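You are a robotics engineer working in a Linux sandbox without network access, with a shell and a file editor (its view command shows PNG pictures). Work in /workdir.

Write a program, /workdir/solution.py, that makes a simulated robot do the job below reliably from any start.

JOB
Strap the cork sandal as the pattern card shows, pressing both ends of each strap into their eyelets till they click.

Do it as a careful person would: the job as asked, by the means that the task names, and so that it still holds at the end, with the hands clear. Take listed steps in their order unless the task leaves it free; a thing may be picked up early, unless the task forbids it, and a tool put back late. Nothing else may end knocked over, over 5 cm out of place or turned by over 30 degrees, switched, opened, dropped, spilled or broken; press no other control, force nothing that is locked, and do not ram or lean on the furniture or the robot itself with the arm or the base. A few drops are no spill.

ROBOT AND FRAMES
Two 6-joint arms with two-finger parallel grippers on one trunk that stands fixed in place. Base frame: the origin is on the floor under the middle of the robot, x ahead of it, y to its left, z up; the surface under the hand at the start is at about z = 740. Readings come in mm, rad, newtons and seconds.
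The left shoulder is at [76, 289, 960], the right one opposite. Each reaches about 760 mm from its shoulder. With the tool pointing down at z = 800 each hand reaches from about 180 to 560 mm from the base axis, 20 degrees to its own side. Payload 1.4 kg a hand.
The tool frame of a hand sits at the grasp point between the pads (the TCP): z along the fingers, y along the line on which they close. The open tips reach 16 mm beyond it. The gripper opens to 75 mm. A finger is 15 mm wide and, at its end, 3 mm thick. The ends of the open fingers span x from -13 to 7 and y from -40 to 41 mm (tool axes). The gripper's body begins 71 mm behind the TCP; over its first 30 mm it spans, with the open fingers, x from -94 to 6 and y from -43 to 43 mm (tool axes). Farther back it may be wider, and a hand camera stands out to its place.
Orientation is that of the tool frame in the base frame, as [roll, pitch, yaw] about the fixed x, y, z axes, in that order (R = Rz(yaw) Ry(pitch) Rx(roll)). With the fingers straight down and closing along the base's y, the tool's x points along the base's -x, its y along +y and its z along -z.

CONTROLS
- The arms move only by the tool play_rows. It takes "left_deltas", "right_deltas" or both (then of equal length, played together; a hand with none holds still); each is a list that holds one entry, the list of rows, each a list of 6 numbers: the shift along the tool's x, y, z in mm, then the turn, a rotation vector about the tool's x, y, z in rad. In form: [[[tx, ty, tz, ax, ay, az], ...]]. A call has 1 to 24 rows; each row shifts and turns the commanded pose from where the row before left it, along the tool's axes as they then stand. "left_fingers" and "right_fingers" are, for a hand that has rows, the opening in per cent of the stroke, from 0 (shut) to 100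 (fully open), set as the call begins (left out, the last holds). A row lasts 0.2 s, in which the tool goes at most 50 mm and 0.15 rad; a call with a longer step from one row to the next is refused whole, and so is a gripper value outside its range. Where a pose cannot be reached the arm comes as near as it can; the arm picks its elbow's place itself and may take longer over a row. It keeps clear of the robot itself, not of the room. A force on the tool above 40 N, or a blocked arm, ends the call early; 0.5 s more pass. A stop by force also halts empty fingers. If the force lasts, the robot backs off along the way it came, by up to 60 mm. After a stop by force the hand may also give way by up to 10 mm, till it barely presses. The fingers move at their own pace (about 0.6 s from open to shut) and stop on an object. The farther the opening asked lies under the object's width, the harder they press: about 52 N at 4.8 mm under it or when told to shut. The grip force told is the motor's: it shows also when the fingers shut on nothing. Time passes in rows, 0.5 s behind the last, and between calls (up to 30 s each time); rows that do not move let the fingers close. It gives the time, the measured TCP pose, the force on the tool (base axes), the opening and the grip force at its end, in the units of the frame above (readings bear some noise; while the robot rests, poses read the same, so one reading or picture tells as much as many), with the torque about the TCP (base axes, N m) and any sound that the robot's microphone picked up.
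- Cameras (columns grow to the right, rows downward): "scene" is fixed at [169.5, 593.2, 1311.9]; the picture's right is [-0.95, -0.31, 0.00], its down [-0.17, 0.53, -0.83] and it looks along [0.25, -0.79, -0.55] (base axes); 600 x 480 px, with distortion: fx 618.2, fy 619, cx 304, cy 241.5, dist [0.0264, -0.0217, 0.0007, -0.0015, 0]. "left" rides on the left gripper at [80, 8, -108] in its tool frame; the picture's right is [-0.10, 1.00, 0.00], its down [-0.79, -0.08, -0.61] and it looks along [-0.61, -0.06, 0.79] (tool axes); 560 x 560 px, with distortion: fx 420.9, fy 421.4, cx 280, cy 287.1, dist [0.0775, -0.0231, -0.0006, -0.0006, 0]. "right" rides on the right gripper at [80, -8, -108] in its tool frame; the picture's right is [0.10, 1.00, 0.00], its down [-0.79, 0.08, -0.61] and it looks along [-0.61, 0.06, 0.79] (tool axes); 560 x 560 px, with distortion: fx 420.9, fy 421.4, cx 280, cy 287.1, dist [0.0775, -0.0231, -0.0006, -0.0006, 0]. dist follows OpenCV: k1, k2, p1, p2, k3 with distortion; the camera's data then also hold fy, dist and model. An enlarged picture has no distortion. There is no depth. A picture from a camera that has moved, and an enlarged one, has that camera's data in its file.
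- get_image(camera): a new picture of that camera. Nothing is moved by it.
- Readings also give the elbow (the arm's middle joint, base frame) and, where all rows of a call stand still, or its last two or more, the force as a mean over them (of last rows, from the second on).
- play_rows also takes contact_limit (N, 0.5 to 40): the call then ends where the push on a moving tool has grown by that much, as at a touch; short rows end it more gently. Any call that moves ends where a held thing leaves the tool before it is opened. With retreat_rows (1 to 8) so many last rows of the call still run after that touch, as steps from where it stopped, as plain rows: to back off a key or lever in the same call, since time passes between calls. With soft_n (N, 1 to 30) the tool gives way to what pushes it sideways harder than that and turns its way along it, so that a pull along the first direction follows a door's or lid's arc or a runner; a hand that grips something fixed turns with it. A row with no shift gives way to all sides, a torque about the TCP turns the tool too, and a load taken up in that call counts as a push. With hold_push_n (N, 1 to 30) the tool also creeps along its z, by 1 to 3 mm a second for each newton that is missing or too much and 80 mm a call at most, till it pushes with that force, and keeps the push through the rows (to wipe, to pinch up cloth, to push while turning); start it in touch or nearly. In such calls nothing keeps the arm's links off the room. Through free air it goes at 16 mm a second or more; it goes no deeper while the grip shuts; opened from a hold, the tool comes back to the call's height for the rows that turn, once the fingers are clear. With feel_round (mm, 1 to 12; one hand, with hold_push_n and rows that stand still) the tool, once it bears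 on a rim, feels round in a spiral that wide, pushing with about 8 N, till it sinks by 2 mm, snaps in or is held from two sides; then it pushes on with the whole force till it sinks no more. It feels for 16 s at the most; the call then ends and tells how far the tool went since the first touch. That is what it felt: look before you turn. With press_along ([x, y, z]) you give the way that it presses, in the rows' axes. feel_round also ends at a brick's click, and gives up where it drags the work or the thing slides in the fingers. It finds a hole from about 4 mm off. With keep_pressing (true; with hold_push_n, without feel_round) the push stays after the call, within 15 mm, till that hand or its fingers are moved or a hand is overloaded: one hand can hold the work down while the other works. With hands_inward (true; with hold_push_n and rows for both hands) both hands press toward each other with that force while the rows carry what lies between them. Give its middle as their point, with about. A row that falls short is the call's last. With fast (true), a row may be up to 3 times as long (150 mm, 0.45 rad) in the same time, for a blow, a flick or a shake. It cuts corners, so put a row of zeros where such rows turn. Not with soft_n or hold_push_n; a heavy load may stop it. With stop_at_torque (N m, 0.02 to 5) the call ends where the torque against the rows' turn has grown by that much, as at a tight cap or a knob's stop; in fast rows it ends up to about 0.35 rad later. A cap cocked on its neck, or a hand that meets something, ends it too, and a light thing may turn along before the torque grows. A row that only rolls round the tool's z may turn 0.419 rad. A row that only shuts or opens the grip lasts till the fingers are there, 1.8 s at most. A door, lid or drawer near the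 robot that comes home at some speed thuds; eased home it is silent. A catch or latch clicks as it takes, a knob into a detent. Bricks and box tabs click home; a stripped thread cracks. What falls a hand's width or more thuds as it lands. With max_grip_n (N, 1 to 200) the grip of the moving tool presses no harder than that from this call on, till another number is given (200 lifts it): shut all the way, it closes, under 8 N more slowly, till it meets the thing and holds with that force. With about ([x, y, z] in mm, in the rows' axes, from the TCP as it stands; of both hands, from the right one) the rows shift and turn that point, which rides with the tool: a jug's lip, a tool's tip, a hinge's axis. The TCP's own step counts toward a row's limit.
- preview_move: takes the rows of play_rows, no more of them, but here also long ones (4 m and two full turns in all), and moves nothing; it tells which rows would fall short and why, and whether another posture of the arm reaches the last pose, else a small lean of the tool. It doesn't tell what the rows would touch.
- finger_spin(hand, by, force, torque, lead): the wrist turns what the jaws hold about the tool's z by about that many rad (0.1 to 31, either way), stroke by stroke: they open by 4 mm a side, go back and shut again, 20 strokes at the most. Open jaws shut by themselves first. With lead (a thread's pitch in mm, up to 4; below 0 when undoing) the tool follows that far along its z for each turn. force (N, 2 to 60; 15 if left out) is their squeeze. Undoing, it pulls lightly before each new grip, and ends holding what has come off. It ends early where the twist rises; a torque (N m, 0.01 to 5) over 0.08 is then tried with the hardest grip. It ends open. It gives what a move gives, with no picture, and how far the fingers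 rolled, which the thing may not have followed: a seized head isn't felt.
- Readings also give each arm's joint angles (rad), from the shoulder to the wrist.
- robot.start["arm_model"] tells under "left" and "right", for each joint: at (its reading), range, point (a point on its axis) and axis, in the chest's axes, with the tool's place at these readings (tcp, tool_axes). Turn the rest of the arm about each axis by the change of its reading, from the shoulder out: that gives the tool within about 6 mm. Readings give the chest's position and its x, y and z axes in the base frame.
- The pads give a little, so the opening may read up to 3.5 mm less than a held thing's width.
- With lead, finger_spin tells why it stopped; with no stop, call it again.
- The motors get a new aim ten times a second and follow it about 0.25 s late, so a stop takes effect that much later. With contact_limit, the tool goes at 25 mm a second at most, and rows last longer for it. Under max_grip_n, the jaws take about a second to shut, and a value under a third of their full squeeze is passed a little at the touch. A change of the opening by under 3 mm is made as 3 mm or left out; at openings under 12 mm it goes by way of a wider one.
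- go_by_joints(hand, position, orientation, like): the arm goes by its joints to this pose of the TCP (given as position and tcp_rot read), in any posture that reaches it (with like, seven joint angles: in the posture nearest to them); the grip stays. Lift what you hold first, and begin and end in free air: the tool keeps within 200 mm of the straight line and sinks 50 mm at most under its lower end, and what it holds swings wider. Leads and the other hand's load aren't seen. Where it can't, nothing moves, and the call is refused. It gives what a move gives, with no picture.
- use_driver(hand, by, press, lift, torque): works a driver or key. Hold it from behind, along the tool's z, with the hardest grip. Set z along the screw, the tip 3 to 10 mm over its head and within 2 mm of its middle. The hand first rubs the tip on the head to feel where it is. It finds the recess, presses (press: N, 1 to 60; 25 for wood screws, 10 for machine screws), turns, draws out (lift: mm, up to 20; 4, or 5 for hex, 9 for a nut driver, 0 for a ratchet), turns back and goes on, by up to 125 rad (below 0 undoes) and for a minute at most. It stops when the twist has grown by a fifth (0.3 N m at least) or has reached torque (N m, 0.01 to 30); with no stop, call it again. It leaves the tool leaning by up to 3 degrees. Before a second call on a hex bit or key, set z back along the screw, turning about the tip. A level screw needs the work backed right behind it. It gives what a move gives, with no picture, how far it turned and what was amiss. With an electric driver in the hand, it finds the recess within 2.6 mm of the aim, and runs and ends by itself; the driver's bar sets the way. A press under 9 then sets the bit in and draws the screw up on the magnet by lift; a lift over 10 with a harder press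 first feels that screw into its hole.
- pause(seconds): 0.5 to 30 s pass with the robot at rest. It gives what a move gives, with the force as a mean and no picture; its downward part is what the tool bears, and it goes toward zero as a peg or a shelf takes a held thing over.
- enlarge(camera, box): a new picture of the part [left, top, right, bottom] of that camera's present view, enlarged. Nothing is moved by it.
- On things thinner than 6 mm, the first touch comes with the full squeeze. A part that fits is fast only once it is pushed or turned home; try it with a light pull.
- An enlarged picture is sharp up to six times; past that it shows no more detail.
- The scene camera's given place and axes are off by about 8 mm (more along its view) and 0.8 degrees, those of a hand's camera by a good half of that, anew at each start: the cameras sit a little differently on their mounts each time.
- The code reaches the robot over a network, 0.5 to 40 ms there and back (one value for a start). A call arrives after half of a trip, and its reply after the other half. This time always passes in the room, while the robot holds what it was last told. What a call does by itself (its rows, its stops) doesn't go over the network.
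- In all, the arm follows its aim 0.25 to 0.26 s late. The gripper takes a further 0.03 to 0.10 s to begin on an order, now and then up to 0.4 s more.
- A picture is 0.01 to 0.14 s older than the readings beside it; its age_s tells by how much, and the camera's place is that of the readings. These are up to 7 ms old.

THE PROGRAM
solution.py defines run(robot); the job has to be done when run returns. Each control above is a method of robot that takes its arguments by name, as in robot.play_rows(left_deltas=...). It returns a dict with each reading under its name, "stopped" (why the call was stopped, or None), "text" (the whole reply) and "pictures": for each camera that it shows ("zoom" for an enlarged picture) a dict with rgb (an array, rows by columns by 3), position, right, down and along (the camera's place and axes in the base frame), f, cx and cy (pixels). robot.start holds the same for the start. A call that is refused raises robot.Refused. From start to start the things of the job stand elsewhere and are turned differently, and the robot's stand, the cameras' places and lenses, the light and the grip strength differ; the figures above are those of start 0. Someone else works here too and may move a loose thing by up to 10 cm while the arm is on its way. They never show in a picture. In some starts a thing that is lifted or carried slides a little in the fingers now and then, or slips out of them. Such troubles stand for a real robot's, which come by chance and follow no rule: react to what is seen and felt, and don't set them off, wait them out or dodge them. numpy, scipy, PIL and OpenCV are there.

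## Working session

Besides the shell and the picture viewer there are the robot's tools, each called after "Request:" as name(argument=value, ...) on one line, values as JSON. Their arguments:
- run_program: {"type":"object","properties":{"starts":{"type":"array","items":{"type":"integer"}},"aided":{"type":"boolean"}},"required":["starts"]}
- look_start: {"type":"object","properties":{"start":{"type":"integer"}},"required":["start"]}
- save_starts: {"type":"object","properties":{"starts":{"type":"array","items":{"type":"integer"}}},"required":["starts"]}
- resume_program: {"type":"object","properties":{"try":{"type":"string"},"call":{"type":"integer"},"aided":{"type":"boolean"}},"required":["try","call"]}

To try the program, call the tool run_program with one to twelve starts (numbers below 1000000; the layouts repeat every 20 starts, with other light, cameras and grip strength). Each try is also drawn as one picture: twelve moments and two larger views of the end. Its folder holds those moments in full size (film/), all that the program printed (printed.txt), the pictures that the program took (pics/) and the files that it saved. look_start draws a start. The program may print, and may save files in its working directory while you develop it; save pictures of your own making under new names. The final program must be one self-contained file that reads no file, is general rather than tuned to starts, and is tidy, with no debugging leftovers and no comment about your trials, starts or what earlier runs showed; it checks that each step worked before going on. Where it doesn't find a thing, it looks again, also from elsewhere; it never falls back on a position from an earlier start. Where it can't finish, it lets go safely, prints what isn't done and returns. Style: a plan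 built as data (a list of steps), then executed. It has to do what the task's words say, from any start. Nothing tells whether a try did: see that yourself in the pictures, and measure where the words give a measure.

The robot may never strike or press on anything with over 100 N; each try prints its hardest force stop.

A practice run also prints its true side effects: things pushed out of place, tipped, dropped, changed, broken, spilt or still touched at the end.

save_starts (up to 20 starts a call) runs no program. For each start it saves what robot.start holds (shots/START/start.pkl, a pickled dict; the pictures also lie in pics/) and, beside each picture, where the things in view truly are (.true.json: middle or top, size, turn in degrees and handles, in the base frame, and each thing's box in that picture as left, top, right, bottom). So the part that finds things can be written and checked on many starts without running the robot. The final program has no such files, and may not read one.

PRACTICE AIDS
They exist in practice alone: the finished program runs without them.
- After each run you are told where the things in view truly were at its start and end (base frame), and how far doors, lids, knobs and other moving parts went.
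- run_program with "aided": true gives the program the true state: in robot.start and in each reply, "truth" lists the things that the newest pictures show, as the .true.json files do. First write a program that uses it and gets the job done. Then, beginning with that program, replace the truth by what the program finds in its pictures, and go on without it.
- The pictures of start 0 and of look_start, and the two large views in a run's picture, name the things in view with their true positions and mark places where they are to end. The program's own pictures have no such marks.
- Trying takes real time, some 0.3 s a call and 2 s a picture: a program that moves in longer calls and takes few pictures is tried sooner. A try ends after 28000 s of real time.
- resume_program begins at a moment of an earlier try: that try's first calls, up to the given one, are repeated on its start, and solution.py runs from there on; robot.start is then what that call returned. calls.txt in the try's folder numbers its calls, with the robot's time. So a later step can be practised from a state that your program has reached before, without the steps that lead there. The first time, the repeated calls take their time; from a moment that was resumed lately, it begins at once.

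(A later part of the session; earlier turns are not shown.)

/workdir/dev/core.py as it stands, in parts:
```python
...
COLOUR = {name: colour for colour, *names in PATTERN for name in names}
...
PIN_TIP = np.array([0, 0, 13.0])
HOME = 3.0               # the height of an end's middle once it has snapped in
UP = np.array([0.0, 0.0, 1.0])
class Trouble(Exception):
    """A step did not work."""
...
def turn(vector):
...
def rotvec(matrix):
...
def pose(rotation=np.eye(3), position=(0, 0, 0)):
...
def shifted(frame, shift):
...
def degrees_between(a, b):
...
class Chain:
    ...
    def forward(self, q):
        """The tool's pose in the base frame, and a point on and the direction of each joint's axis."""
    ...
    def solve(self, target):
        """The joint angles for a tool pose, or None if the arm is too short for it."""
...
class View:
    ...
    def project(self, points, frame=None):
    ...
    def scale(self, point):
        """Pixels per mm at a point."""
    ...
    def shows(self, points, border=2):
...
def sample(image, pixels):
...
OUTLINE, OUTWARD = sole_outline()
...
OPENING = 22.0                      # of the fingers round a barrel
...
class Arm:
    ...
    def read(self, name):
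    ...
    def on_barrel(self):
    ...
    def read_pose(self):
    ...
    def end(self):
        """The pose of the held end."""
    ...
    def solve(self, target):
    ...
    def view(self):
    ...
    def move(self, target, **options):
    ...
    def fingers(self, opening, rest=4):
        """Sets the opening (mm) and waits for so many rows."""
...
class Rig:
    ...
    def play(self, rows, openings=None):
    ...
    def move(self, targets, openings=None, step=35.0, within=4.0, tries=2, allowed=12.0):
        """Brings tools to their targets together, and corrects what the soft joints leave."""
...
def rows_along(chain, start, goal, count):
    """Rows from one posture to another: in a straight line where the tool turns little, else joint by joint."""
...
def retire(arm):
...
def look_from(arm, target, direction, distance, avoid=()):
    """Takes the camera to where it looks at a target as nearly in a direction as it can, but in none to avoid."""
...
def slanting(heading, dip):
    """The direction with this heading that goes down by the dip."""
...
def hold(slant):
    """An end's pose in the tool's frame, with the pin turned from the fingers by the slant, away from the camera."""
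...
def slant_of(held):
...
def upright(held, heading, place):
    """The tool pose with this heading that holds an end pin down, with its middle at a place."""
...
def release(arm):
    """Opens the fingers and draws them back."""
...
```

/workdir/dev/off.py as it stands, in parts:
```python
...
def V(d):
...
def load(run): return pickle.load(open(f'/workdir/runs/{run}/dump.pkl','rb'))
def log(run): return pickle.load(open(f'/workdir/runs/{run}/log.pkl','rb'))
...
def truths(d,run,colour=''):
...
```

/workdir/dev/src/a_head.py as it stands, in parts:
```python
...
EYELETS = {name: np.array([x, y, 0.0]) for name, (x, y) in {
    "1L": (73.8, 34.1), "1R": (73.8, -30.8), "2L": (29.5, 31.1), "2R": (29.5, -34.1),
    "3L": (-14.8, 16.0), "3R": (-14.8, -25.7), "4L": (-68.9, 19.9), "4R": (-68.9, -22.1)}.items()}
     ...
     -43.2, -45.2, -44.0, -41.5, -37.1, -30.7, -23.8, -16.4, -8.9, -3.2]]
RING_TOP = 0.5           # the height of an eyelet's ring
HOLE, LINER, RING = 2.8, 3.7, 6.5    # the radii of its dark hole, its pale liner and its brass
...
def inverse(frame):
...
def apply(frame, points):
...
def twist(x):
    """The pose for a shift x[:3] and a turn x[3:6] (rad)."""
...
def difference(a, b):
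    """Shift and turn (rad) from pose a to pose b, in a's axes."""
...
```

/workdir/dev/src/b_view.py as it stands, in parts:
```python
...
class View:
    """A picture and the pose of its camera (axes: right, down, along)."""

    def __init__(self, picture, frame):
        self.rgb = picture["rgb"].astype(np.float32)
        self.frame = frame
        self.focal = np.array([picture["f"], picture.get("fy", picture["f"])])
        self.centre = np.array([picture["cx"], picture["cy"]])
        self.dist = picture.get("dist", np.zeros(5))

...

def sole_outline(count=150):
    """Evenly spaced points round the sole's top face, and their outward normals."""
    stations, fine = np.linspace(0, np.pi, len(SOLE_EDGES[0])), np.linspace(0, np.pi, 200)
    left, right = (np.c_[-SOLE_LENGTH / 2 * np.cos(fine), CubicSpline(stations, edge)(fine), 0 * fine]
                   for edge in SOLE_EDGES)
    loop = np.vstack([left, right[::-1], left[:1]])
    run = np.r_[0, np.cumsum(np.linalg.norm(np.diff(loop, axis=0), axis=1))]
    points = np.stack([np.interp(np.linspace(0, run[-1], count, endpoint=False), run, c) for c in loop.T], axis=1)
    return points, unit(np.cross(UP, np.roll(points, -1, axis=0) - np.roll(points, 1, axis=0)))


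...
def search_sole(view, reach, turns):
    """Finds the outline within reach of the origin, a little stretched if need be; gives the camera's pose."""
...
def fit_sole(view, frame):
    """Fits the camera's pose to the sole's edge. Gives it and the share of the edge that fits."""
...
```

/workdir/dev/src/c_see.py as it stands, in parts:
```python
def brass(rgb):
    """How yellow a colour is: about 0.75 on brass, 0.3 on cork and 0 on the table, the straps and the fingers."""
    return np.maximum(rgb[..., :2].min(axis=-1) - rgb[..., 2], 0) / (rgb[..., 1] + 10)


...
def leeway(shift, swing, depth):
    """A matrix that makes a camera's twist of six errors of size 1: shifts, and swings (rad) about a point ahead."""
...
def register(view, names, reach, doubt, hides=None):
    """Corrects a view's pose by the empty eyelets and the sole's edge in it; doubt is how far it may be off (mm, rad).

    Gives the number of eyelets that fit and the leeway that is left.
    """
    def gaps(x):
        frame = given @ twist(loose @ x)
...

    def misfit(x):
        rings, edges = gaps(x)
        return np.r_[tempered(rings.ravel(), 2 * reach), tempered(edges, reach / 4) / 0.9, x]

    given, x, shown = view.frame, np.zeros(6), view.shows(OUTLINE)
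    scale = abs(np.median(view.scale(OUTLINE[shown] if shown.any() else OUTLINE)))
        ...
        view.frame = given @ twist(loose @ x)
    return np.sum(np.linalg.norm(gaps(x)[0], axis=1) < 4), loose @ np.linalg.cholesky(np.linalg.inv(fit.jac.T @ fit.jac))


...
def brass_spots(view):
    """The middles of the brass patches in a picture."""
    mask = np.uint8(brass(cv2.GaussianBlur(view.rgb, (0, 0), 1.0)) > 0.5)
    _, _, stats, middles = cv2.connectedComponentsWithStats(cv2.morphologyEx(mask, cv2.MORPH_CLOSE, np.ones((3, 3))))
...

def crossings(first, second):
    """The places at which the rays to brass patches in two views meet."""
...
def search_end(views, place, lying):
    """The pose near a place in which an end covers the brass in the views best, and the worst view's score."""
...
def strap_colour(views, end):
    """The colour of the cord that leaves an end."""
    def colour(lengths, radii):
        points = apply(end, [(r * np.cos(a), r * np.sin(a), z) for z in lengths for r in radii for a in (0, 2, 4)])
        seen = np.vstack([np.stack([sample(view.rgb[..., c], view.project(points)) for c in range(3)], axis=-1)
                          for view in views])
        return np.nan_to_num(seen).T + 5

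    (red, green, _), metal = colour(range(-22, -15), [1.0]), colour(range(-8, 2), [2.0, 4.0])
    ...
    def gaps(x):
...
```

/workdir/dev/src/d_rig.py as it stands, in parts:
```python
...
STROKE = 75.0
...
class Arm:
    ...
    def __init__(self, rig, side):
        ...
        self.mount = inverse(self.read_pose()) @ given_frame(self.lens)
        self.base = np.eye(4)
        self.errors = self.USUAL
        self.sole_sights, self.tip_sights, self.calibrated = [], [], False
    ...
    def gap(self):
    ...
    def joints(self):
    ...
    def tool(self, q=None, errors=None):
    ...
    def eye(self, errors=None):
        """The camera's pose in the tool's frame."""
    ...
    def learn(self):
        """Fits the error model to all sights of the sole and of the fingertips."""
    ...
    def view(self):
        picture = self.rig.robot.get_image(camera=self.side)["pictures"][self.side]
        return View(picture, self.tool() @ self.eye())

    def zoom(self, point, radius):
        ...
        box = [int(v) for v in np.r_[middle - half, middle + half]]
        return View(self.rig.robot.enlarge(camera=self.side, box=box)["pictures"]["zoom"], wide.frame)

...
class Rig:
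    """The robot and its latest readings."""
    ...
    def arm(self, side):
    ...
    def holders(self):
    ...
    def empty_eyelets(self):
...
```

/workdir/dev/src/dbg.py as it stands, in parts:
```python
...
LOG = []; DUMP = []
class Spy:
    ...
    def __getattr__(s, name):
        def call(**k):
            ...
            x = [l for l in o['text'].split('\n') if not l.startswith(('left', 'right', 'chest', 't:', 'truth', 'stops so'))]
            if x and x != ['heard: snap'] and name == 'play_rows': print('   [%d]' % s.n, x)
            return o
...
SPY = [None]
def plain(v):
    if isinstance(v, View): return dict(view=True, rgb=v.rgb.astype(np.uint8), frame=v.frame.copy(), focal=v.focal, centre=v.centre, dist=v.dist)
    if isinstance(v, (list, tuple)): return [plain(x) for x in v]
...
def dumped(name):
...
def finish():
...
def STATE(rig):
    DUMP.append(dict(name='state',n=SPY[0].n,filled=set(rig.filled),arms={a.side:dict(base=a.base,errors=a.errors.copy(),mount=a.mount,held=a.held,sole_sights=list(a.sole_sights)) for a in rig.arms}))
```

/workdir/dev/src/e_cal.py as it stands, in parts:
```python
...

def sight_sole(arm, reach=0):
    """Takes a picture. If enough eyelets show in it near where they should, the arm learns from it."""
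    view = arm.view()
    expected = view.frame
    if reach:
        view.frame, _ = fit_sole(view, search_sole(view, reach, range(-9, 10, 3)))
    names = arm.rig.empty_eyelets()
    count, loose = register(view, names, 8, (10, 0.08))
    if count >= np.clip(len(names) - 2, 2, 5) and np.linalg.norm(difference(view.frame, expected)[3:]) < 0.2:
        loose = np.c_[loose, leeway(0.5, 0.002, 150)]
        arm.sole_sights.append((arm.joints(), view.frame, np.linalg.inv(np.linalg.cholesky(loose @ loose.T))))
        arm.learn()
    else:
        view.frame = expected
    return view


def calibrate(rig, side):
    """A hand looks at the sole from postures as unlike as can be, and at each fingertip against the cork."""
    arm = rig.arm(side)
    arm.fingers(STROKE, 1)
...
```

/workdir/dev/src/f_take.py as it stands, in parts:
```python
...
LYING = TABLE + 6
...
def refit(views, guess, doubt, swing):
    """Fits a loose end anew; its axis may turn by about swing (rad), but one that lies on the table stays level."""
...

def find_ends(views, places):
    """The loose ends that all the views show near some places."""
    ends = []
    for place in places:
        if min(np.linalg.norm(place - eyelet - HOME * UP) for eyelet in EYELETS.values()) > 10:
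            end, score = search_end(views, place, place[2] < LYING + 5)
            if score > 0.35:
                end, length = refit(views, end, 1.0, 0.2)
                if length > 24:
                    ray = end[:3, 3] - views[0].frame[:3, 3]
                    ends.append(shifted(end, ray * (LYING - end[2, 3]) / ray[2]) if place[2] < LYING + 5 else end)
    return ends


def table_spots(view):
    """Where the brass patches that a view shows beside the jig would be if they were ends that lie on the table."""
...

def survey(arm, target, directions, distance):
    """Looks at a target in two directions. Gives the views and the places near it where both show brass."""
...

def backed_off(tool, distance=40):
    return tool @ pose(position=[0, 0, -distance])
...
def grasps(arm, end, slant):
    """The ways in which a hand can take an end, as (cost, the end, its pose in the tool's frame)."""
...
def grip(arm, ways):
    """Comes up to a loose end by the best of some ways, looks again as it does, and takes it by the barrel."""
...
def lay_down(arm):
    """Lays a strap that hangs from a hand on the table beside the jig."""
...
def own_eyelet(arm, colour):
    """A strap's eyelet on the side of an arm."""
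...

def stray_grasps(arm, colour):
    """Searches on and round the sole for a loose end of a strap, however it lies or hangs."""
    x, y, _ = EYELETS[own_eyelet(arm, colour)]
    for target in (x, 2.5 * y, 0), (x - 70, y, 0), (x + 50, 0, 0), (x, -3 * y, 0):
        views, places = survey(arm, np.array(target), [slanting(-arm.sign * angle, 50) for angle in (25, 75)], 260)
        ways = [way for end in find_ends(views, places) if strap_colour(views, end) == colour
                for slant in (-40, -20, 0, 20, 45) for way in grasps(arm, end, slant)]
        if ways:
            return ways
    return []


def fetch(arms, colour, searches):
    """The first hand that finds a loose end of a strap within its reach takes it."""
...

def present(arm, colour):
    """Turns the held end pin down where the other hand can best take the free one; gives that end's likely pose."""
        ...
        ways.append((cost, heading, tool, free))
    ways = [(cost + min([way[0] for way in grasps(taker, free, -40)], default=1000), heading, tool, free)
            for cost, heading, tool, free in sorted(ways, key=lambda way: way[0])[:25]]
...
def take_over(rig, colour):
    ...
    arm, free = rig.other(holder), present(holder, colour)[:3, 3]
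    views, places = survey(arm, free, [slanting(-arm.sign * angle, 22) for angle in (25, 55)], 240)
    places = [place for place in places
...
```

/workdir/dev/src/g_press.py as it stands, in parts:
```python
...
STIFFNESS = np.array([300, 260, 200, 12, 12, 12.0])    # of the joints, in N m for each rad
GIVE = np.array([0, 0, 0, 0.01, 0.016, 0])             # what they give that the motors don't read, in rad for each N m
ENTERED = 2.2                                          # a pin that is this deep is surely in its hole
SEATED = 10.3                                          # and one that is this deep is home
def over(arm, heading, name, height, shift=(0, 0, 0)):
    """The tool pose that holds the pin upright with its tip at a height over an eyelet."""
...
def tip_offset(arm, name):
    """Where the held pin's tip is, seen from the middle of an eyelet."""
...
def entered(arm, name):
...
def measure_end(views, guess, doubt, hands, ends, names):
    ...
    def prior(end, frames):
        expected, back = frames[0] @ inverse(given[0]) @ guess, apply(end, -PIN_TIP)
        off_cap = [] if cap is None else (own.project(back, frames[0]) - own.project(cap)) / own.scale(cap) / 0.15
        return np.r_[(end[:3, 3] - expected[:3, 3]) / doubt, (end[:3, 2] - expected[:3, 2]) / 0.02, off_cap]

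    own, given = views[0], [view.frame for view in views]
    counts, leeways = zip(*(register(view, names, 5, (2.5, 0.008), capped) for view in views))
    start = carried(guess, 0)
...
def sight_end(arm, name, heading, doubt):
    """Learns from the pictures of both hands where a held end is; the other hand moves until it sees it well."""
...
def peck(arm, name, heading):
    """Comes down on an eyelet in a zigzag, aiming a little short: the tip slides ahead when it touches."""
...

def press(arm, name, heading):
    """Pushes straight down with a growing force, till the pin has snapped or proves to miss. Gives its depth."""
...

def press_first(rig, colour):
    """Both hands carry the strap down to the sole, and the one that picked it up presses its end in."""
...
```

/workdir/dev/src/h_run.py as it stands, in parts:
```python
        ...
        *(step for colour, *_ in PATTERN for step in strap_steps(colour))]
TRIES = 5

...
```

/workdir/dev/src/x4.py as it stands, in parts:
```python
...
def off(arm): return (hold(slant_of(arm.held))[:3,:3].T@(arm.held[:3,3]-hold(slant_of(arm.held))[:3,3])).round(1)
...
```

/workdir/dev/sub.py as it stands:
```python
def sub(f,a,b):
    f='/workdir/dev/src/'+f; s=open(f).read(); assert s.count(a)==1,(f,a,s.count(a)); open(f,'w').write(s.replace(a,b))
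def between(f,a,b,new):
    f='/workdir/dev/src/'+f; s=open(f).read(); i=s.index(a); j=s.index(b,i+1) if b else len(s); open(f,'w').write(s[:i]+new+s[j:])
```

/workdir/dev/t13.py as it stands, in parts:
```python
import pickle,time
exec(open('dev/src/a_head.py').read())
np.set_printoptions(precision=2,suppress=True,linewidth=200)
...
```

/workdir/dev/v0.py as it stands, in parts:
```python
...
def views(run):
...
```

View /workdir/view/m.png

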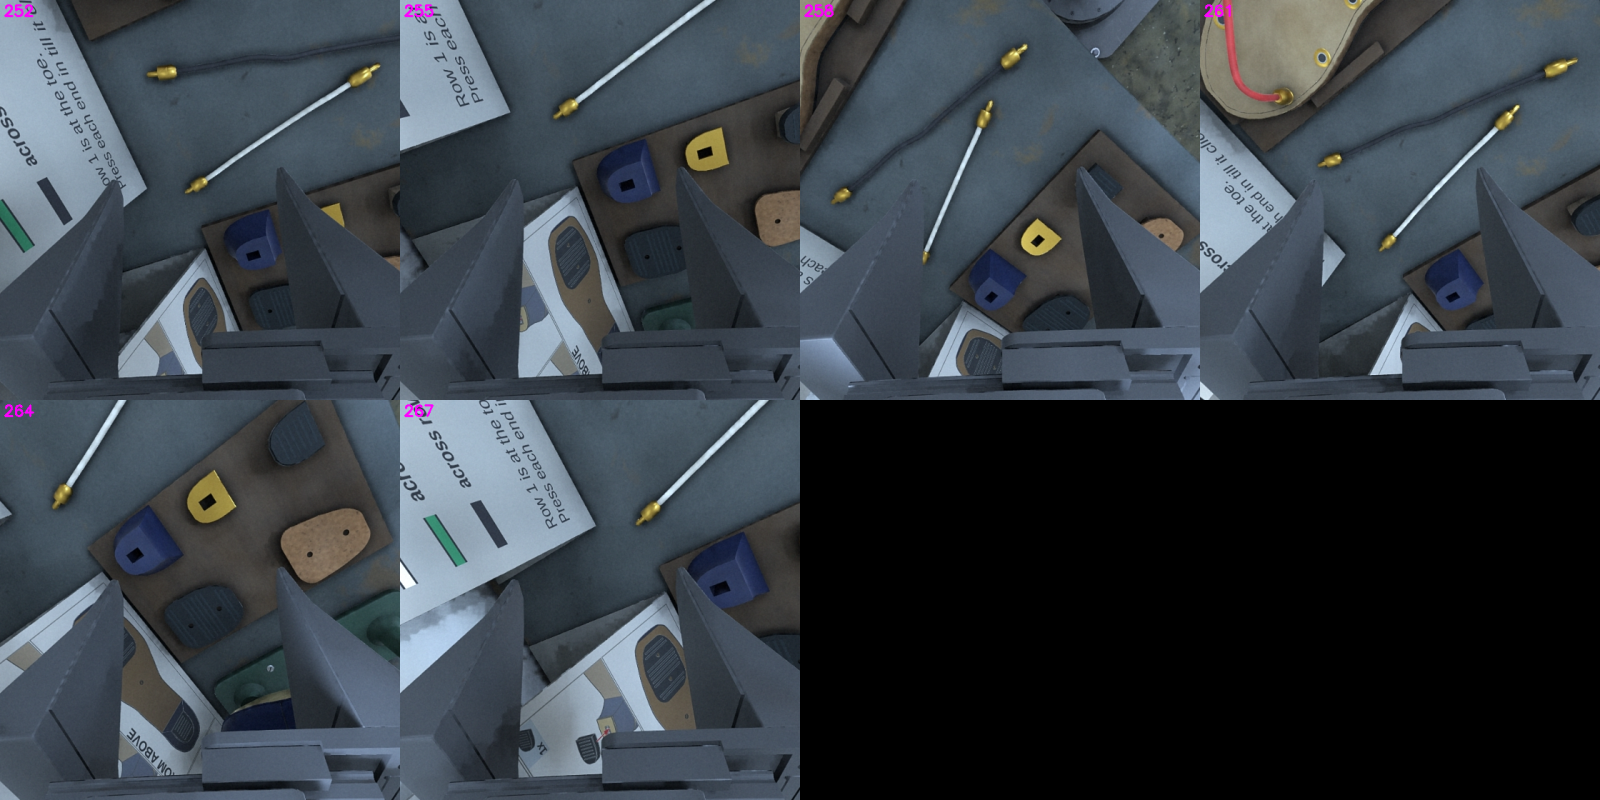

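```bash
cd /workdir && cat > dev/t58.py <<'E'
exec(open('/workdir/dev/off.py').read())
P=OUTLINE-9*OUTWARD
for run in sys.argv[1:]:
    L=log(run); res={'left':[],'right':[]}; br={'left':[],'right':[]}
    for d in load(run):
        if d['name']=='find_ends':
            side=L[d['n']][1]['camera']
            v=V(d['args'][0][-1]); ok=v.shows(P)
            if ok.sum()>100:
                c=np.median(np.stack([sample(v.rgb[...,k],v.project(P[ok])) for k in range(3)],-1),axis=0); res[side].append(c/c[1])
            for t in truths(d,run):
                p=t[1]
                if p[2]<-20 and v.shows(p,20):
                    px=np.rint(v.project(p)).astype(int); b=brass(cv2.GaussianBlur(v.rgb,(0,0),1))[px[1]-16:px[1]+16,px[0]-16:px[0]+16]
                    br[side].append(np.sort(b.ravel())[-80])
    for s in res: print(run,s,len(res[s]),np.median(res[s],axis=0),np.std(res[s],axis=0),'brass',np.percentile(br[s],[25,50,90]))
E
python3 dev/t58.py 032_start{41,43,44,46,47,52} 030_start{0,2,9} 2>&1 | tail -20
```

```text
numpy/_core/_methods.py:214: RuntimeWarning: invalid value encountered in scalar divide
  ret = ret.dtype.type(ret / rcount)
032_start41 left 9 [1.12 1.   0.84] [0.06 0.   0.07] brass [0.03 0.49 0.51]
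032_start41 right 5 [1.12 1.   0.84] [0.01 0.   0.01] brass [0.54 0.55 0.56]
032_start43 left 7 [1.02 1.   0.86] [0.01 0.   0.01] brass [0.46 0.48 0.49]
032_start43 right 11 [1.18 1.   0.81] [0.09 0.   0.13] brass [0.   0.45 0.52]
032_start44 left 2 [1.19 1.   0.73] [0.01 0.   0.01] brass [0.56 0.57 0.57]
032_start44 right 5 [1.25 1.   0.74] [0.04 0.   0.02] brass [0.06 0.54 0.57]
032_start46 left 2 [1.13 1.   0.81] [0. 0. 0.] brass [0.5  0.52 0.52]
032_start46 right 9 [1.12 1.   0.82] [0.01 0.   0.08] brass [0.   0.51 0.53]
032_start47 left 5 [1.07 1.   0.91] [0.02 0.   0.05] brass [0.28 0.49 0.55]
032_start47 right 3 [1.08 1.   0.89] [0.02 0.   0.02] brass [0.5  0.54 0.55]
032_start52 left 2 [1.16 1.   0.75] [0.01 0.   0.  ] brass [0.51 0.54 0.55]
032_start52 right 3 [1.23 1.   0.75] [0.01 0.   0.01] brass [0.55 0.56 0.56]
030_start0 left 11 [1.11 1.   0.86] [0.05 0.   0.07] brass [0.32 0.52 0.53]
030_start0 right 4 [1.11 1.   0.83] [0. 0. 0.] brass [0.48 0.54 0.56]
030_start2 left 1 [1.11 1.   0.92] [0. 0. 0.] brass [0.47 0.49 0.52]
030_start2 right 0 nan nan brass [0.51 0.53 0.54]
030_start9 left 2 [1.18 1.   0.72] [0.01 0.   0.01] brass [0.55 0.55 0.56]
030_start9 right 3 [1.21 1.   0.74] [0.02 0.   0.  ] brass [0.55 0.56 0.58]
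```

```bash
cd /workdir && cat > dev/t59.py <<'E'
exec(open('/workdir/dev/off.py').read())
import warnings; warnings.simplefilter('ignore')
P=OUTLINE-9*OUTWARD
def spots(view,th):
    mask = np.uint8(brass(cv2.GaussianBlur(view.rgb, (0, 0), 1.0)) > th)
    _, _, stats, middles = cv2.connectedComponentsWithStats(cv2.morphologyEx(mask, cv2.MORPH_CLOSE, np.ones((3, 3))))
    return middles[(stats[:, cv2.CC_STAT_AREA] > 20) & (stats[:, cv2.CC_STAT_AREA] < 4000)]
G={}; TH=(0.5,0.45,0.42,0.39,0.36); R=[]
for run in sys.argv[1:]:
    L=log(run); res={'left':[],'right':[]}; D=[d for d in load(run) if d['name']=='find_ends']
    for d in D:
        side=L[d['n']][1]['camera']; v=V(d['args'][0][-1]); ok=v.shows(P)
        if ok.sum()>100:
            c=np.median(np.stack([sample(v.rgb[...,k],v.project(P[ok])) for k in range(3)],-1),axis=0); res[side].append(c/c[1])
    for s in res: G[run,s]=np.array([1.15,1,0.8])/np.median(res[s],axis=0) if res[s] else np.ones(3)
    for d in D:
        side=L[d['n']][1]['camera']
        for v in d['args'][0]:
            v=V(v); v.rgb*=G[run,side].astype(np.float32); S=[spots(v,th) for th in TH]
            for t in truths(d,run):
                p=t[1]
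                if (p[2]<-20 or p[2]>20) and v.shows(p,20): R.append([p[2]>0]+[len(s) and np.linalg.norm(s-v.project(p),axis=1).min()/v.scale(p)<7 for s in S]+[len(s) for s in S])
R=np.array(R,float); pickle.dump(G,open('/workdir/dev/gains.pkl','wb'))
for k in (0,1): print((R[:,0]==k).sum(),R[R[:,0]==k].mean(axis=0))
E
python3 dev/t59.py 032_start{41,43,44,46,47,52} 030_start{0,2,9} 2>&1 | tail -20
```

```text
300 [0.   0.7  0.78 0.79 0.8  0.8  4.9  5.88 6.8  7.78 8.99]
184 [ 1.    0.84  0.87  0.88  0.88  0.88  5.95  7.49  8.79  9.93 11.11]
```

```bash
cd /workdir && cat > /tmp/e.py <<'E'
exec(open('/workdir/dev/sub.py').read())
sub('a_head.py','''RING_TOP = 0.5 ''','''CORK = np.array([1.15, 1.0, 0.8])    # its colour in neutral light
RING_TOP = 0.5 ''')
sub('b_view.py','''    def __init__(self, picture, frame):
        self.rgb = picture["rgb"].astype(np.float32)''','''    def __init__(self, picture, frame, gains=1.0):
        self.rgb = np.float32(picture["rgb"] * gains)''')
sub('b_view.py','''def sole_outline(''','''def colours(view, points):
    """The colours at those points that a view shows."""
    pixels = np.rint(view.project(points[view.shows(points)])).astype(int)
    return view.rgb[pixels[:, 1], pixels[:, 0]]


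def sole_outline(''')
sub('c_see.py','about 0.75 on brass, 0.3 on cork','about 0.55 on brass, 0.2 on cork')
sub('c_see.py','(0, 0), 1.0)) > 0.5)','(0, 0), 1.0)) > 0.42)')
sub('c_see.py','''        seen = np.vstack([np.stack([sample(view.rgb[..., c], view.project(points)) for c in range(3)], axis=-1)
                          for view in views])
        return np.nan_to_num(seen).T + 5
''','''        return np.vstack([colours(view, points) for view in views] + [np.zeros(3)]).T + 5
''')
sub('c_see.py','Gives the number of eyelets that fit and the leeway that is left.','Gives the number of eyelets and the share of the edge that fit, and the leeway that is left.')
sub('c_see.py','''    return np.sum(np.linalg.norm(gaps(x)[0], axis=1) < 4), loose @ np.linalg.cholesky(np.linalg.inv(fit.jac.T @ fit.jac))
''','''    rings, edges = gaps(x)
    return (np.sum(np.linalg.norm(rings, axis=1) < 4), np.sum(np.abs(edges) < 0.6) / len(OUTLINE),
            loose @ np.linalg.cholesky(np.linalg.inv(fit.jac.T @ fit.jac)))
''')
sub('d_rig.py','''        self.base = np.eye(4)
''','''        self.gains = np.ones(3)    # that take the colour cast out of its pictures
        self.base = np.eye(4)
''')
sub('d_rig.py','return View(picture, self.tool() @ self.eye())','return View(picture, self.tool() @ self.eye(), self.gains)')
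sub('d_rig.py','''box=box)["pictures"]["zoom"], wide.frame)''','''box=box)["pictures"]["zoom"], wide.frame, self.gains)''')
between('e_cal.py','def sight_sole(','def calibrate(','''def sight_sole(arm, reach=0):
    """Takes a picture. If enough of the sole shows in it near where it should, the arm learns from it."""
    view = arm.view()
    expected = view.frame
    if reach:
        view.frame, _ = fit_sole(view, search_sole(view, reach, range(-9, 10, 3)))
    rings, share, loose = register(view, arm.rig.empty_eyelets(), 8, (10, 0.08))
    if rings and rings + 10 * share > 6 and np.linalg.norm(difference(view.frame, expected)[3:]) < 0.2:
        loose = np.c_[loose, leeway(0.5, 0.002, 150)]
        arm.sole_sights.append((arm.joints(), view.frame, np.linalg.inv(np.linalg.cholesky(loose @ loose.T))))
        arm.learn()
        if not arm.calibrated:
            colour = np.median(colours(view, OUTLINE - 9 * OUTWARD), axis=0) + 1
            arm.gains *= (CORK * colour[1] / colour) ** (1 / len(arm.sole_sights))
    else:
        view.frame = expected
    return view


''')
sub('g_press.py','counts, leeways = zip(*(register(view, names, 5, (2.5, 0.008), capped) for view in views))','counts, _, leeways = zip(*(register(view, names, 7, (2.5, 0.008), capped) for view in views))')
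E
python3 /tmp/e.py; dev/b.sh x4.py; cat > dev/t60.py <<'E'
exec(open('/workdir/dev/off.py').read())
rnd=np.random.default_rng(0); G=pickle.load(open('/workdir/dev/gains.pkl','rb'))
for run in sys.argv[1:]:
    L=log(run); D=load(run); S=[d for d in D if d['name']=='state']
    for d in D:
        if d['name']!='find_ends': continue
        side=L[d['n']][1]['camera']; v=V(d['args'][0][-1]); v.rgb*=G[run,side].astype(np.float32); f0=v.frame.copy()
        names=[k for k in EYELETS if k not in [s for s in S if s['n']<d['n']][-1]['filled']]
        if v.shows(OUTLINE).mean()<0.3: continue
        r,s,lo=register(v,names,8,(10,0.08)); f1=v.frame.copy(); out=[]
        for k in range(2):
            v.frame=f0@twist(leeway(2,0.008,100)@rnd.normal(size=6)); r2,s2,_=register(v,names,8,(10,0.08))
            out.append('%d %.2f %.1f'%(r2,s2,np.linalg.norm(apply(v.frame@inverse(f1),[0,0,30.])-[0,0,30])))
        print(run[-2:],d['n'],len(names),'| %d %.2f'%(r,s),'OK' if r and r+10*s>6 else '--',(apply(f1@inverse(f0),[0,0,30.])-[0,0,30]).round(1),difference(f0,f1)[:3].round(1),'|',*out,sep='  ')
E
python3 dev/t60.py 032_start{43,46,47} | cut -c1-120
```

```text
1667 ../../solution.py
43  75  8  | 6 0.58  OK  [-0.1  0.2 -0.4]  [ 0.  -0.2  0.5]  |  6 0.59 0.1  6 0.59 0.2
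43  100  8  | 6 0.88  OK  [ 0.2 -0.  -0. ]  [-0.3 -1.3 -0.2]  |  6 0.89 0.1  6 0.89 0.1
43  261  6  | 2 0.36  --  [2.5 3.1 0.1]  [0.9 3.4 1.7]  |  2 0.36 0.2  2 0.35 0.2
43  273  6  | 4 0.51  OK  [-0.1  0.   0.1]  [ 0.7  1.2 -0.4]  |  4 0.51 0.3  4 0.52 0.1
43  276  6  | 1 0.18  --  [  8.5 -21.6  20.1]  [-42.7 -48.6   0.1]  |  1 0.13 2.4  1 0.19 28.0
43  279  6  | 4 0.41  OK  [ 0.   0.7 -0.8]  [1.1 0.1 1.1]  |  4 0.43 0.1  4 0.41 0.1
43  282  6  | 5 0.62  OK  [0.2 0.1 0.2]  [-1.1  1.3 -0.3]  |  5 0.62 0.3  5 0.62 0.3
43  285  6  | 0 0.03  --  [-7.5  0.   2.1]  [ 1.8 -1.9 -0.4]  |  0 0.02 4.9  0 0.01 8.4
43  288  6  | 1 0.28  --  [-1.3  1.5 -2.5]  [ 5.  -1.9  2.1]  |  1 0.27 1.0  1 0.27 0.9
43  297  6  | 6 0.95  OK  [0.  0.2 0.1]  [ 0.5 -0.  -0.1]  |  6 0.94 0.1  6 0.95 0.1
43  304  6  | 6 0.86  OK  [0.  0.2 0. ]  [ 0.8 -0.4 -0.2]  |  6 0.85 0.1  6 0.87 0.0
43  311  6  | 4 0.60  OK  [-0.2  0.3  0.1]  [ 0.1 -0.5 -0.5]  |  4 0.59 0.1  4 0.59 0.2
43  318  6  | 4 0.52  OK  [0.  0.2 0.4]  [-0.4  0.  -0.5]  |  4 0.51 0.2  4 0.52 0.3
43  327  6  | 6 0.74  OK  [ 0.   0.2 -0.1]  [-0.4 -0.1  0.4]  |  6 0.74 0.1  6 0.74 0.2
43  334  6  | 6 0.85  OK  [ 0.1 -0.  -0.1]  [-0.9 -0.   0.1]  |  6 0.86 0.3  6 0.85 0.1
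43  341  6  | 3 0.58  OK  [-0.8  0.7 -0.4]  [2.5 0.4 0.1]  |  3 0.59 0.1  3 0.59 0.1
43  366  6  | 5 0.80  OK  [-0.1  0.2  0.1]  [-0.1 -0.6 -0.4]  |  5 0.79 0.2  5 0.79 0.3
43  384  6  | 5 0.81  OK  [ 0. -0. -0.]  [ 0.1 -0.8 -0.2]  |  5 0.81 0.2  5 0.81 0.0
43  491  4  | 2 0.52  OK  [-0.3  0.4 -0.8]  [ 0.7 -1.1  1.2]  |  2 0.53 0.5  2 0.52 0.1
43  515  4  | 4 0.64  OK  [-0.1  0.2  0.2]  [-0.2 -0.5 -0.5]  |  4 0.67 0.0  4 0.63 0.1
43  650  2  | 2 0.63  OK  [-0.2  0.2  0.1]  [-0.7  0.7  0.2]  |  2 0.63 0.5  2 0.63 0.9
46  71  8  | 5 0.71  OK  [-0.  -0.3  0.5]  [ 0.5 -0.1 -0.7]  |  5 0.71 0.3  5 0.71 0.3
46  95  8  | 7 0.93  OK  [ 0.1 -0.2 -0.2]  [-0.5 -0.2  0.2]  |  7 0.92 0.2  7 0.93 0.3
46  205  6  | 6 0.85  OK  [-0.1 -0.1  0.1]  [-0.1  0.4 -0.1]  |  6 0.87 0.0  6 0.85 0.0
46  307  4  | 1 0.63  OK  [ 0.9  4.8 -0.9]  [-0.1  7.5  1.5]  |  1 0.64 0.1  1 0.63 0.0
46  310  4  | 0 0.42  --  [ 2.1  3.4 -2. ]  [-4.9  5.9  3. ]  |  0 0.23 15.8  0 0.42 0.1
46  334  4  | 4 0.87  OK  [ 0.   0.  -0.1]  [-0.5 -1.  -0.3]  |  4 0.88 0.1  4 0.86 0.3
46  496  2  | 2 0.81  OK  [ 0.   0.5 -0.1]  [-0.6  0.1  0.4]  |  2 0.81 0.1  2 0.81 0.3
46  525  2  | 2 0.81  OK  [ 0.2  0.9 -0.2]  [-1.2 -2.   0.1]  |  2 0.80 0.6  2 0.79 0.4
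46  555  2  | 2 0.82  OK  [-0.1 -0.2  0. ]  [0.6 1.1 0.2]  |  2 0.81 0.5  2 0.82 0.5
46  575  2  | 2 0.79  OK  [-0.  -0.2 -0. ]  [-1.2  0.7  0. ]  |  2 0.77 0.1  2 0.78 0.6
46  595  2  | 2 0.80  OK  [-0.1 -0.4  0. ]  [-0.6  0.9 -0.1]  |  2 0.80 0.2  2 0.79 0.1
47  104  8  | 8 0.96  OK  [-0.  -0.   0.1]  [0.1 0.2 0. ]  |  8 0.96 0.0  8 0.95 0.1
47  249  6  | 3 0.63  OK  [-0.5 -0.5 -0.7]  [2.2 2.3 1. ]  |  3 0.63 0.1  3 0.63 0.0
47  275  6  | 5 0.94  OK  [-0.4 -0.6  0.4]  [-1.7  1.3 -0.5]  |  5 0.94 0.1  5 0.94 0.1
47  426  4  | 4 0.80  OK  [-0.2  0.2  0.4]  [-0.2  1.2  0. ]  |  4 0.80 0.1  4 0.80 0.1
47  444  4  | 3 0.88  OK  [ 0.5 -0.2 -0.5]  [ 1.7 -1.4  0.1]  |  3 0.87 0.2  3 0.89 0.1
47  565  2  | 0 0.61  --  [-0.8 -3.8  0.2]  [-0.   5.7  1. ]  |  0 0.60 0.0  0 0.61 0.1
47  590  2  | 2 0.77  OK  [ 1.2  2.2 -2.5]  [-6.5 -2.   2.5]  |  2 0.81 0.3  2 0.80 0.3
47  616  2  | 2 0.79  OK  [-0.  -0.1  0.1]  [-1.6  0.1 -0.3]  |  2 0.81 0.2  2 0.81 0.0
```

```bash
cd /workdir && cat > /tmp/e.py <<'E'
exec(open('/workdir/dev/sub.py').read())
sub('e_cal.py','if rings and rings + 10 * share > 6 and','if rings + 10 * share > 5 and')
# ---- pressing
sub('g_press.py','ENTERED = 2.2 ','ENTERED = 3.5 ')
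sub('g_press.py','''        expected, back = frames[0] @ inverse(given[0]) @ guess, apply(end, -PIN_TIP)
        off_cap = [] if cap is None else (own.project(back, frames[0]) - own.project(cap)) / own.scale(cap) / 0.15
        return np.r_[(end[:3, 3] - expected[:3, 3]) / doubt, (end[:3, 2] - expected[:3, 2]) / 0.02, off_cap]

    own, given = views[0], [view.frame for view in views]
''','''        held, back = inverse(frames[0] @ inverse(given[0]) @ hands[0][0]) @ end, apply(end, -PIN_TIP)
        off_cap = [] if cap is None else (own.project(back, frames[0]) - own.project(cap)) / own.scale(cap) / 0.15
        return np.r_[(held[:3, 3] - before[:3, 3] * [1, 0, 1]) / [doubt, 0.4, doubt],
                     (held[:3, 2] - before[:3, 2]) / 0.02, off_cap]

    own, given, before = views[0], [view.frame for view in views], inverse(hands[0][0]) @ guess
''')
between('g_press.py','def press(arm','def press_first(','''def press(arm, name, heading, most):
    """Pushes straight down with a force that grows to the most (N), till the pin has snapped or proves to miss."""
    rig, after = arm.rig, 0
    axes = arm.chain.forward(arm.solve(over(arm, heading, name, tip_offset(arm, name)[2])))[0][:3, :3]
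    command, force = arm.joints(), np.array(arm.read("force"))
    for push in np.r_[4:most:1.5, most, most]:
        jacobian, lack = arm.chain.jacobian(arm.joints()), push * UP - force
        bend = jacobian @ (GIVE * jacobian[2] * push)
        step = np.r_[-0.4 * lack[:2], -np.clip(0.6 * lack[2], 0, 3), 0, 0, 0]
        righting = np.r_[0, 0, 0, 0.5 * rotvec(turn(-bend[3:]) @ axes @ arm.read_pose()[:3, :3].T)]
        goal = command + jacobian.T @ step / STIFFNESS + np.linalg.solve(jacobian, righting)
        rig.play({arm: np.vstack([rows_along(arm.chain, command, goal, 1), np.zeros((3, 6))])})
        command, force = goal, np.array(arm.read("mean force"))
        after += rig.snapped
        offset = tip_offset(arm, name) + 1000 * bend[:3] * force[2] / push
        missed, astray = push > 11 and offset[2] > -ENTERED, np.linalg.norm(offset * [2.5, 2.5, 1]) > 25
        if after > 2 and push > 15 or missed or astray:
            break
    for share in (0.5, 1):
        goal = command + share * (arm.joints() - command)
        rig.play({arm: rows_along(arm.chain, command, goal, 3)})
        command = goal


def shift_grip(arm, name, heading):
    """Takes an end that stands in its eyelet anew, so high up that the fingers can't meet the sole."""
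    middle = EYELETS[name] + max(arm.end()[2, 3], HOME) * UP
    slant, arm.held = slant_of(arm.held), None
    for rise in (2, 0, -2):
        held = hold(slant) @ pose(position=[0, 0, rise])
        arm.fingers(OPENING)
        arm.move(upright(held, heading, middle), within=1.5, tries=5)
        arm.fingers(0, 6)
        if arm.on_barrel():
            arm.held = inverse(arm.tool()) @ pose(arm.tool()[:3, :3] @ held[:3, :3], middle)
            return
    raise Trouble(f"the end in eyelet {name} could not be taken anew")


def plug(arm, name, heading):
    """Presses the held end into an eyelet and lets go. A pin that has entered stays in: it would lift the sole."""
    rig = arm.rig
    rig.snapped = False
    try:
        for _ in range(5):
            if not entered(arm, name):
                if (height := tip_offset(arm, name)[2]) < 3:
                    arm.move(shifted(arm.tool(), (6 - height) * UP), tries=1)
                sight_end(arm, name, heading, 2.5)
                peck(arm, name, heading)
            elif tip_offset(arm, name)[2] < -5:
                shift_grip(arm, name, heading)
            press(arm, name, heading, 27)
            if rig.snapped:
                break
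        else:
            raise Trouble(f"it did not snap into eyelet {name}")
        if tip_offset(arm, name)[2] > -SEATED:
            shift_grip(arm, name, heading)
            rig.snapped = False
            press(arm, name, heading, 21)
    finally:
        if rig.snapped:
            rig.filled.add(name)
            release(arm)


''')
E
python3 /tmp/e.py; grep -n "snaps" dev/src/*.py
```

```text
dev/src/a_head.py:5:hangs free, and each presses its pin into an eyelet until it snaps.
dev/src/d_rig.py:172:        self.snaps = 0
dev/src/d_rig.py:203:            self.snaps += any(line.startswith("heard") and "snap" in line for line in self.reading["text"].splitlines())
dev/src/x4.py:13:    a=tip_offset(arm,name); n=SPY[0].n; s=arm.rig.snaps; d=_press(arm,name,h)
dev/src/x4.py:14:    print(' ',SPY[0].n,'press',arm.rig.snaps>s,SPY[0].n-n,a.round(1),tip_offset(arm,name).round(1),'depth %.1f'%d); return d
```

```bash
cd /workdir && cat > /tmp/e.py <<'E'
exec(open('/workdir/dev/sub.py').read())
sub('d_rig.py','        self.snaps = 0\n','        self.snapped = False   # whether the pin that is being pressed has been heard to snap\n')
sub('d_rig.py','''            self.snaps += any(line.startswith("heard") and "snap" in line for line in self.reading["text"].splitlines())
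''','''            self.snapped |= any(line.startswith("heard") and "snap" in line for line in self.reading["text"].split("\\n"))
''')
sub('g_press.py','''def press(arm, name, heading, most):
    """Pushes straight down with a force that grows to the most (N), till the pin has snapped or proves to miss."""''',
'''def press(arm, name, heading, least):
    """Pushes straight down ever harder, till the pin proves to miss or has snapped and borne the least force (N)."""''')
sub('g_press.py','np.r_[4:most:1.5, most, most]','np.r_[4:27:1.5, 27, 27]')
sub('g_press.py','push > 15 or missed','push > least or missed')
sub('g_press.py','''            elif tip_offset(arm, name)[2] < -5:
                shift_grip(arm, name, heading)
            press(arm, name, heading, 27)''','''            else:
                shift_grip(arm, name, heading)
            press(arm, name, heading, 15)''')
sub('g_press.py','''            rig.snapped = False
            press(arm, name, heading, 21)''','''            press(arm, name, heading, 20)''')
# ---- taking
between('f_take.py','def find_ends(','def table_spots','''def find_ends(views, places):
    """The ends that all the views show near some places."""
    ends = []
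    for place in places:
        lying = place[2] < LYING + 5
        end, score = search_end(views, place, lying)
        if score > 0.35:
            end, length = refit(views, end, 1.0, 0.2)
            if length > 24:
                ray = end[:3, 3] - views[0].frame[:3, 3]
                ends.append(shifted(end, lying * ray * (LYING - end[2, 3]) / ray[2]))
    return ends


''')
between('f_take.py','def survey(','def backed_off','''def survey(arm, target, radius, directions):
    """Looks at a target in one direction after another; yields each pair of views and the loose ends near it in both."""
    rig, views, seen = arm.rig, [], []
    taken = [(place, 8) for place in EYELETS.values()] + [(EYELETS[name] + 10 * UP, 12) for name in rig.filled]
    taken += [(hand.end()[:3, 3], 40) for hand in rig.holders()]
    arm.fingers(STROKE, 1)
    for heading, dip in directions:
        seen.append(look_from(arm, target, slanting(-arm.sign * heading, dip), 250, seen))
        views.append(sight_sole(arm))
        for pair in ([earlier, views[-1]] for earlier in views[:-1]):
            places = [place for place in crossings(*pair) if np.linalg.norm(place - target) < radius
                      and place[2] > LYING - 8 and all(np.linalg.norm(place - spot) > size for spot, size in taken)]
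            yield pair, find_ends(pair, places)


''')
between('f_take.py','def stray_grasps(','def fetch(','''def stray_grasps(arm, colour):
    """Searches on and round the sole for a loose end of a strap, however it lies or hangs."""
    x, y, _ = EYELETS[own_eyelet(arm, colour)]
    for target in (x, 2.5 * y, 0), (x - 70, y, 0), (x + 50, 0, 0), (x, -3 * y, 0):
        for views, ends in survey(arm, np.array(target), 180, [(25, 50), (75, 50), (50, 25)]):
            ways = [way for end in ends if strap_colour(views, end) == colour
                    for slant in (-40, -20, 0, 20, 45) for way in grasps(arm, end, slant)]
            if ways:
                return ways
    return []


''')
sub('f_take.py','''def present(arm, colour):''','''def hanging_grasps(arm, end):
    """The ways to take an end that hangs pin down; the steeper it hangs, the nearer its cord comes to the gripper."""
    dip = 90 - degrees_between(end[:3, 2], -UP)
    slant = -40 - 0.75 * np.clip(dip - 72, 0, 12)
    return [(cost + extra, end, held) for option, extra in ((slant, 0), (max(slant - 6, -51), 30)) if dip > 35
            for cost, end, held in grasps(arm, end, option)]


def present(arm, colour):''')
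sub('f_take.py','min([way[0] for way in grasps(taker, free, -40)], default=1000)','min([way[0] for way in hanging_grasps(taker, free)], default=1000)')
between('f_take.py','    views, places = survey(arm, free',None,'''    for _, ends in survey(arm, free, 75, [(25, 22), (55, 22), (40, 0), (0, 10)]):
        if ways := [way for end in ends for way in hanging_grasps(arm, end)]:
            return grip(arm, ways)
    raise Trouble("its free end was not found within reach")
''')
between('h_run.py','TRIES = 5',None,'''TRIES = 6


def regroup(rig):
    """Takes the hands that hold no end out of the way."""
    for arm in rig.arms:
        if arm.held is None and rig.located:
            release(arm)
            retire(arm)


def half_in(rig):
    """Whether a held end stands in an eyelet."""
    return any(entered(arm, name) for arm in rig.holders() for name in rig.empty_eyelets())


def let_go(rig):
    """Sets down whatever the hands hold and takes them away."""
    tied = half_in(rig) or len(rig.filled) % 2
    for arm in sorted(rig.holders(), key=lambda hand: slant_of(hand.held)):
        if len(rig.holders()) == 1 and not tied:
            lay_down(arm)
        else:
            release(arm)
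            retire(arm)
    regroup(rig)


def attempt(title, action, rig, *arguments):
    """Runs an action, and says so if it does not work."""
    try:
        action(rig, *arguments)
        return True
    except (Trouble, rig.robot.Refused) as trouble:
        print(f"Could not {title}: {trouble}")
        return False


def run(robot):
    """Works at the first step whose goal is not met. Every second failure of a step leads to a new grasp."""
    rig, failures = Rig(robot), collections.Counter()
    while steps := [step for step in PLAN if not step.goal(rig)]:
        step = steps[0]
        if attempt(step.title, step.action, rig, *step.arguments):
            continue
        failures[step.title] += 1
        if failures[step.title] == TRIES:
            attempt("let go", let_go, rig)
            print("Not done:", ", ".join(f"eyelet {name} ({COLOUR[name]})" for name in rig.empty_eyelets()))
            return
        attempt("clear the hands", regroup if failures[step.title] % 2 or half_in(rig) else let_go, rig)
    print("All straps are in.")
''')
open('/workdir/dev/src/x4.py','w').write('''TRACE=open('trace.txt','w')
def tr(*a): print(*a,file=TRACE,flush=True)
for n in ('find_ends','refit','measure_end'): dumped(n)
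def tru(rig,colour=''):
    B=[np.array(t['centre']) for _,_,o in LOG for t in (o.get('truth') or []) if t['name']=='cork sandal sole']
    return [(np.array(t['centre'])-B[0]-[0,0,12],t.get('tilt')) for t in rig.robot.truth or [] if t['name'].endswith(colour+' strap end')] if B else []
RIG=[None]
_measure=measure_end
def measure_end(views,guess,*a):
    o=_measure(views,guess,*a); e=o[0]; T=sorted(tru(RIG[0]),key=lambda t:np.linalg.norm(t[0]-e[:3,3]))[:1]
    name=min(EYELETS,key=lambda k:np.linalg.norm(EYELETS[k]-e[:3,3])); tip=lambda e:(apply(e,PIN_TIP)-EYELETS[name]).round(1)
    tr(' ',SPY[0].n,name,'pred',tip(guess),'tip',tip(e),np.degrees(e[:2,2]).round(),np.array(o[2]).round(),np.array(o[3]),*[((t[0]-EYELETS[name]-13*UP).round(1).tolist(),t[1]) for t in T]); return o
_press=press
def press(arm,name,h,least):
    a=tip_offset(arm,name); n=SPY[0].n; _press(arm,name,h,least)
    tr(' ',SPY[0].n,'press',name,least,arm.rig.snapped,SPY[0].n-n,a.round(1),tip_offset(arm,name).round(1))
def off(arm): return (hold(slant_of(arm.held))[:3,:3].T@(arm.held[:3,3]-hold(slant_of(arm.held))[:3,3])).round(1)
def wrap(step):
    def act(rig,*a):
        RIG[0]=rig
        try: step.action(rig,*a)
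        except Exception as e: tr('FAILED',e); raise
        finally:
            STATE(rig); tr(SPY[0].n,step.title,[(h.side,h.gap(),round(slant_of(h.held)),off(h).tolist()) for h in rig.holders()],'t',rig.reading['t'],round(time.process_time()))
    return step._replace(action=act)
PLAN=[wrap(s) for s in PLAN]
_run=run
def run(robot):
    SPY[0]=Spy(robot)
    try: _run(SPY[0])
    except Exception: traceback.print_exc()
    print(SPY[0].n,'calls'); finish()
''')
sub('dbg.py',"name == 'play_rows': print('   [%d]' % s.n, x)","name == 'play_rows': tr('   [%d]' % s.n, x)")
sub('dbg.py',"rgb=v.rgb.astype(np.uint8)","rgb=np.clip(v.rgb,0,255).astype(np.uint8)")
sub('dbg.py',"errors=a.errors.copy(),","errors=a.errors.copy(),gains=a.gains.copy(),tip_sights=plain(a.tip_sights),")
E
python3 /tmp/e.py; dev/b.sh x4.py; cat > dev/t61.py <<'E'
exec(open('/workdir/dev/off.py').read())
G=pickle.load(open('/workdir/dev/gains.pkl','rb')); res=collections.defaultdict(list)
for run in sys.argv[1:]:
    last=None; L=log(run)
    for d in load(run):
        if d['name']!='measure_end' or d['n']>634 and run[-2:]=='47': continue
        guess,doubt,hands,ends,names=d['args'][1:]
        if doubt<2: continue
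        sides=[L[d['n']-1][1]['camera'],L[d['n']][1]['camera']]
        def go(g):
            views=[V(v) for v in d['args'][0]]
            for v,s in zip(views,sides): v.rgb*=G[run,s].astype(np.float32)
            return measure_end(views,g,doubt,hands,ends,names)
        e,fr,l,c=go(guess); t=min(truths(d,run),key=lambda t:np.linalg.norm(t[1]-e[:3,3]))
        base=d['args'][0][0]['frame']@inverse(fr[0])@e; tool=hands[0][0]; held=inverse(tool)@base; s=slant_of(held); out=[]
        for name,dx,dz,ds in (('z+',0,6,0),('z-',0,-6,0),('x+',4,0,0),('x-',-4,0,0),('r+',0,0,10),('r-',0,0,-10)):
            H=pose(hold(s)[:3,:3],held[:3,3])@pose(position=[dx,0,dz-8])@pose(turn([0,np.radians(ds),0]))@pose(position=[0,0,8])
            e2,_,l2,_=go(tool@H); err=np.linalg.norm(apply(e2,PIN_TIP)-apply(e,PIN_TIP)); out.append('%s %.1f/%d'%(name,err,l2[1])); res[name,s>0].append(err)
        print(run[-2:],d['n'],'%3d'%s,(e[:3,3]-t[1]).round(1),np.round(l),*out)
for k in sorted(res): print(k,np.percentile(res[k],[50,90]))
E
python3 dev/t61.py 032_start{43,47}
```

```text
1694 ../../solution.py
43 161  44 [ 0.  -0.1 -0.3] [ 0. 41.] z+ 5.4/13 z- 0.5/36 x+ 0.6/40 x- 2.7/38 r+ 4.1/39 r- 3.9/28
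43 223 -46 [-0.9 -1.7 -0.4] [54. 42.] z+ 0.0/42 z- 1.0/30 x+ 0.1/42 x- 0.0/42 r+ 0.5/25 r- 0.6/25
43 402  45 [-0.7 -1.1  0.2] [ 0. 36.] z+ 1.5/21 z- 0.2/35 x+ 0.4/37 x- 2.3/35 r+ 3.8/32 r- 3.7/29
43 461 -40 [ 0.5 -0.9  0.1] [36. 38.] z+ 0.9/24 z- 5.8/12 x+ 4.9/6 x- 0.0/38 r+ 0.9/18 r- 0.7/23
43 530  45 [-0.6 -0.6  0. ] [ 0. 37.] z+ 0.4/37 z- 0.2/36 x+ 0.2/38 x- 0.7/35 r+ 3.5/42 r- 3.6/28
43 595 -39 [ 0.3 -0.4  0.2] [27. 41.] z+ 5.1/20 z- 4.1/18 x+ 0.0/41 x- 0.0/40 r+ 1.0/20 r- 0.8/26
43 666  45 [ 0.5  0.  -0.1] [ 0. 33.] z+ 0.3/35 z- 0.3/32 x+ 0.1/32 x- 0.3/32 r+ 3.7/28 r- 3.5/28
43 837 -46 [ 0.2 -0.7 -0.3] [48. 31.] z+ 0.1/32 z- 0.2/30 x+ 0.1/32 x- 5.0/10 r+ 1.3/15 r- 1.2/17
47 148  45 [ 0.   0.9 -0.3] [ 0. 39.] z+ 0.1/39 z- 0.7/30 x+ 0.4/39 x- 0.4/39 r+ 3.9/30 r- 3.6/31
47 209 -46 [-0.7 -0.3 -0.1] [47. 38.] z+ 4.5/18 z- 1.4/23 x+ 4.7/7 x- 4.7/9 r+ 0.9/23 r- 0.6/23
47 290  45 [-0.4 -0.1  0.2] [ 0. 34.] z+ 4.5/13 z- 8.9/6 x+ 0.4/34 x- 0.2/32 r+ 3.8/25 r- 3.3/28
47 360 -40 [-1.1  0.6 -0.1] [43. 40.] z+ 0.1/37 z- 2.6/21 x+ 0.1/37 x- 4.9/6 r+ 0.8/19 r- 0.6/27
47 461  45 [ 0.4  0.4 -0. ] [ 0. 39.] z+ 0.3/38 z- 2.6/18 x+ 0.2/40 x- 0.5/38 r+ 3.8/39 r- 3.5/28
47 525 -40 [0.6 0.8 0.2] [33. 30.] z+ 0.3/30 z- 1.1/20 x+ 0.1/30 x- 0.0/30 r+ 1.2/20 r- 1.2/18
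47 633  44 [ 1.1 -0.3 -0.5] [ 0. 45.] z+ 0.2/44 z- 0.4/40 x+ 0.5/44 x- 0.5/43 r+ 3.8/32 r- 3.7/32
('r+', np.False_) [0.9  1.24]
('r+', np.True_) [3.77 3.97]
('r-', np.False_) [0.71 1.2 ]
('r-', np.True_) [3.6  3.74]
('x+', np.False_) [0.08 4.8 ]
('x+', np.True_) [0.35 0.5 ]
('x-', np.False_) [0.04 4.9 ]
('x-', np.True_) [0.52 2.43]
('z+', np.False_) [0.3  4.75]
('z+', np.True_) [0.35 4.74]
('z-', np.False_) [1.39 4.8 ]
('z-', np.True_) [0.42 4.5 ]
```

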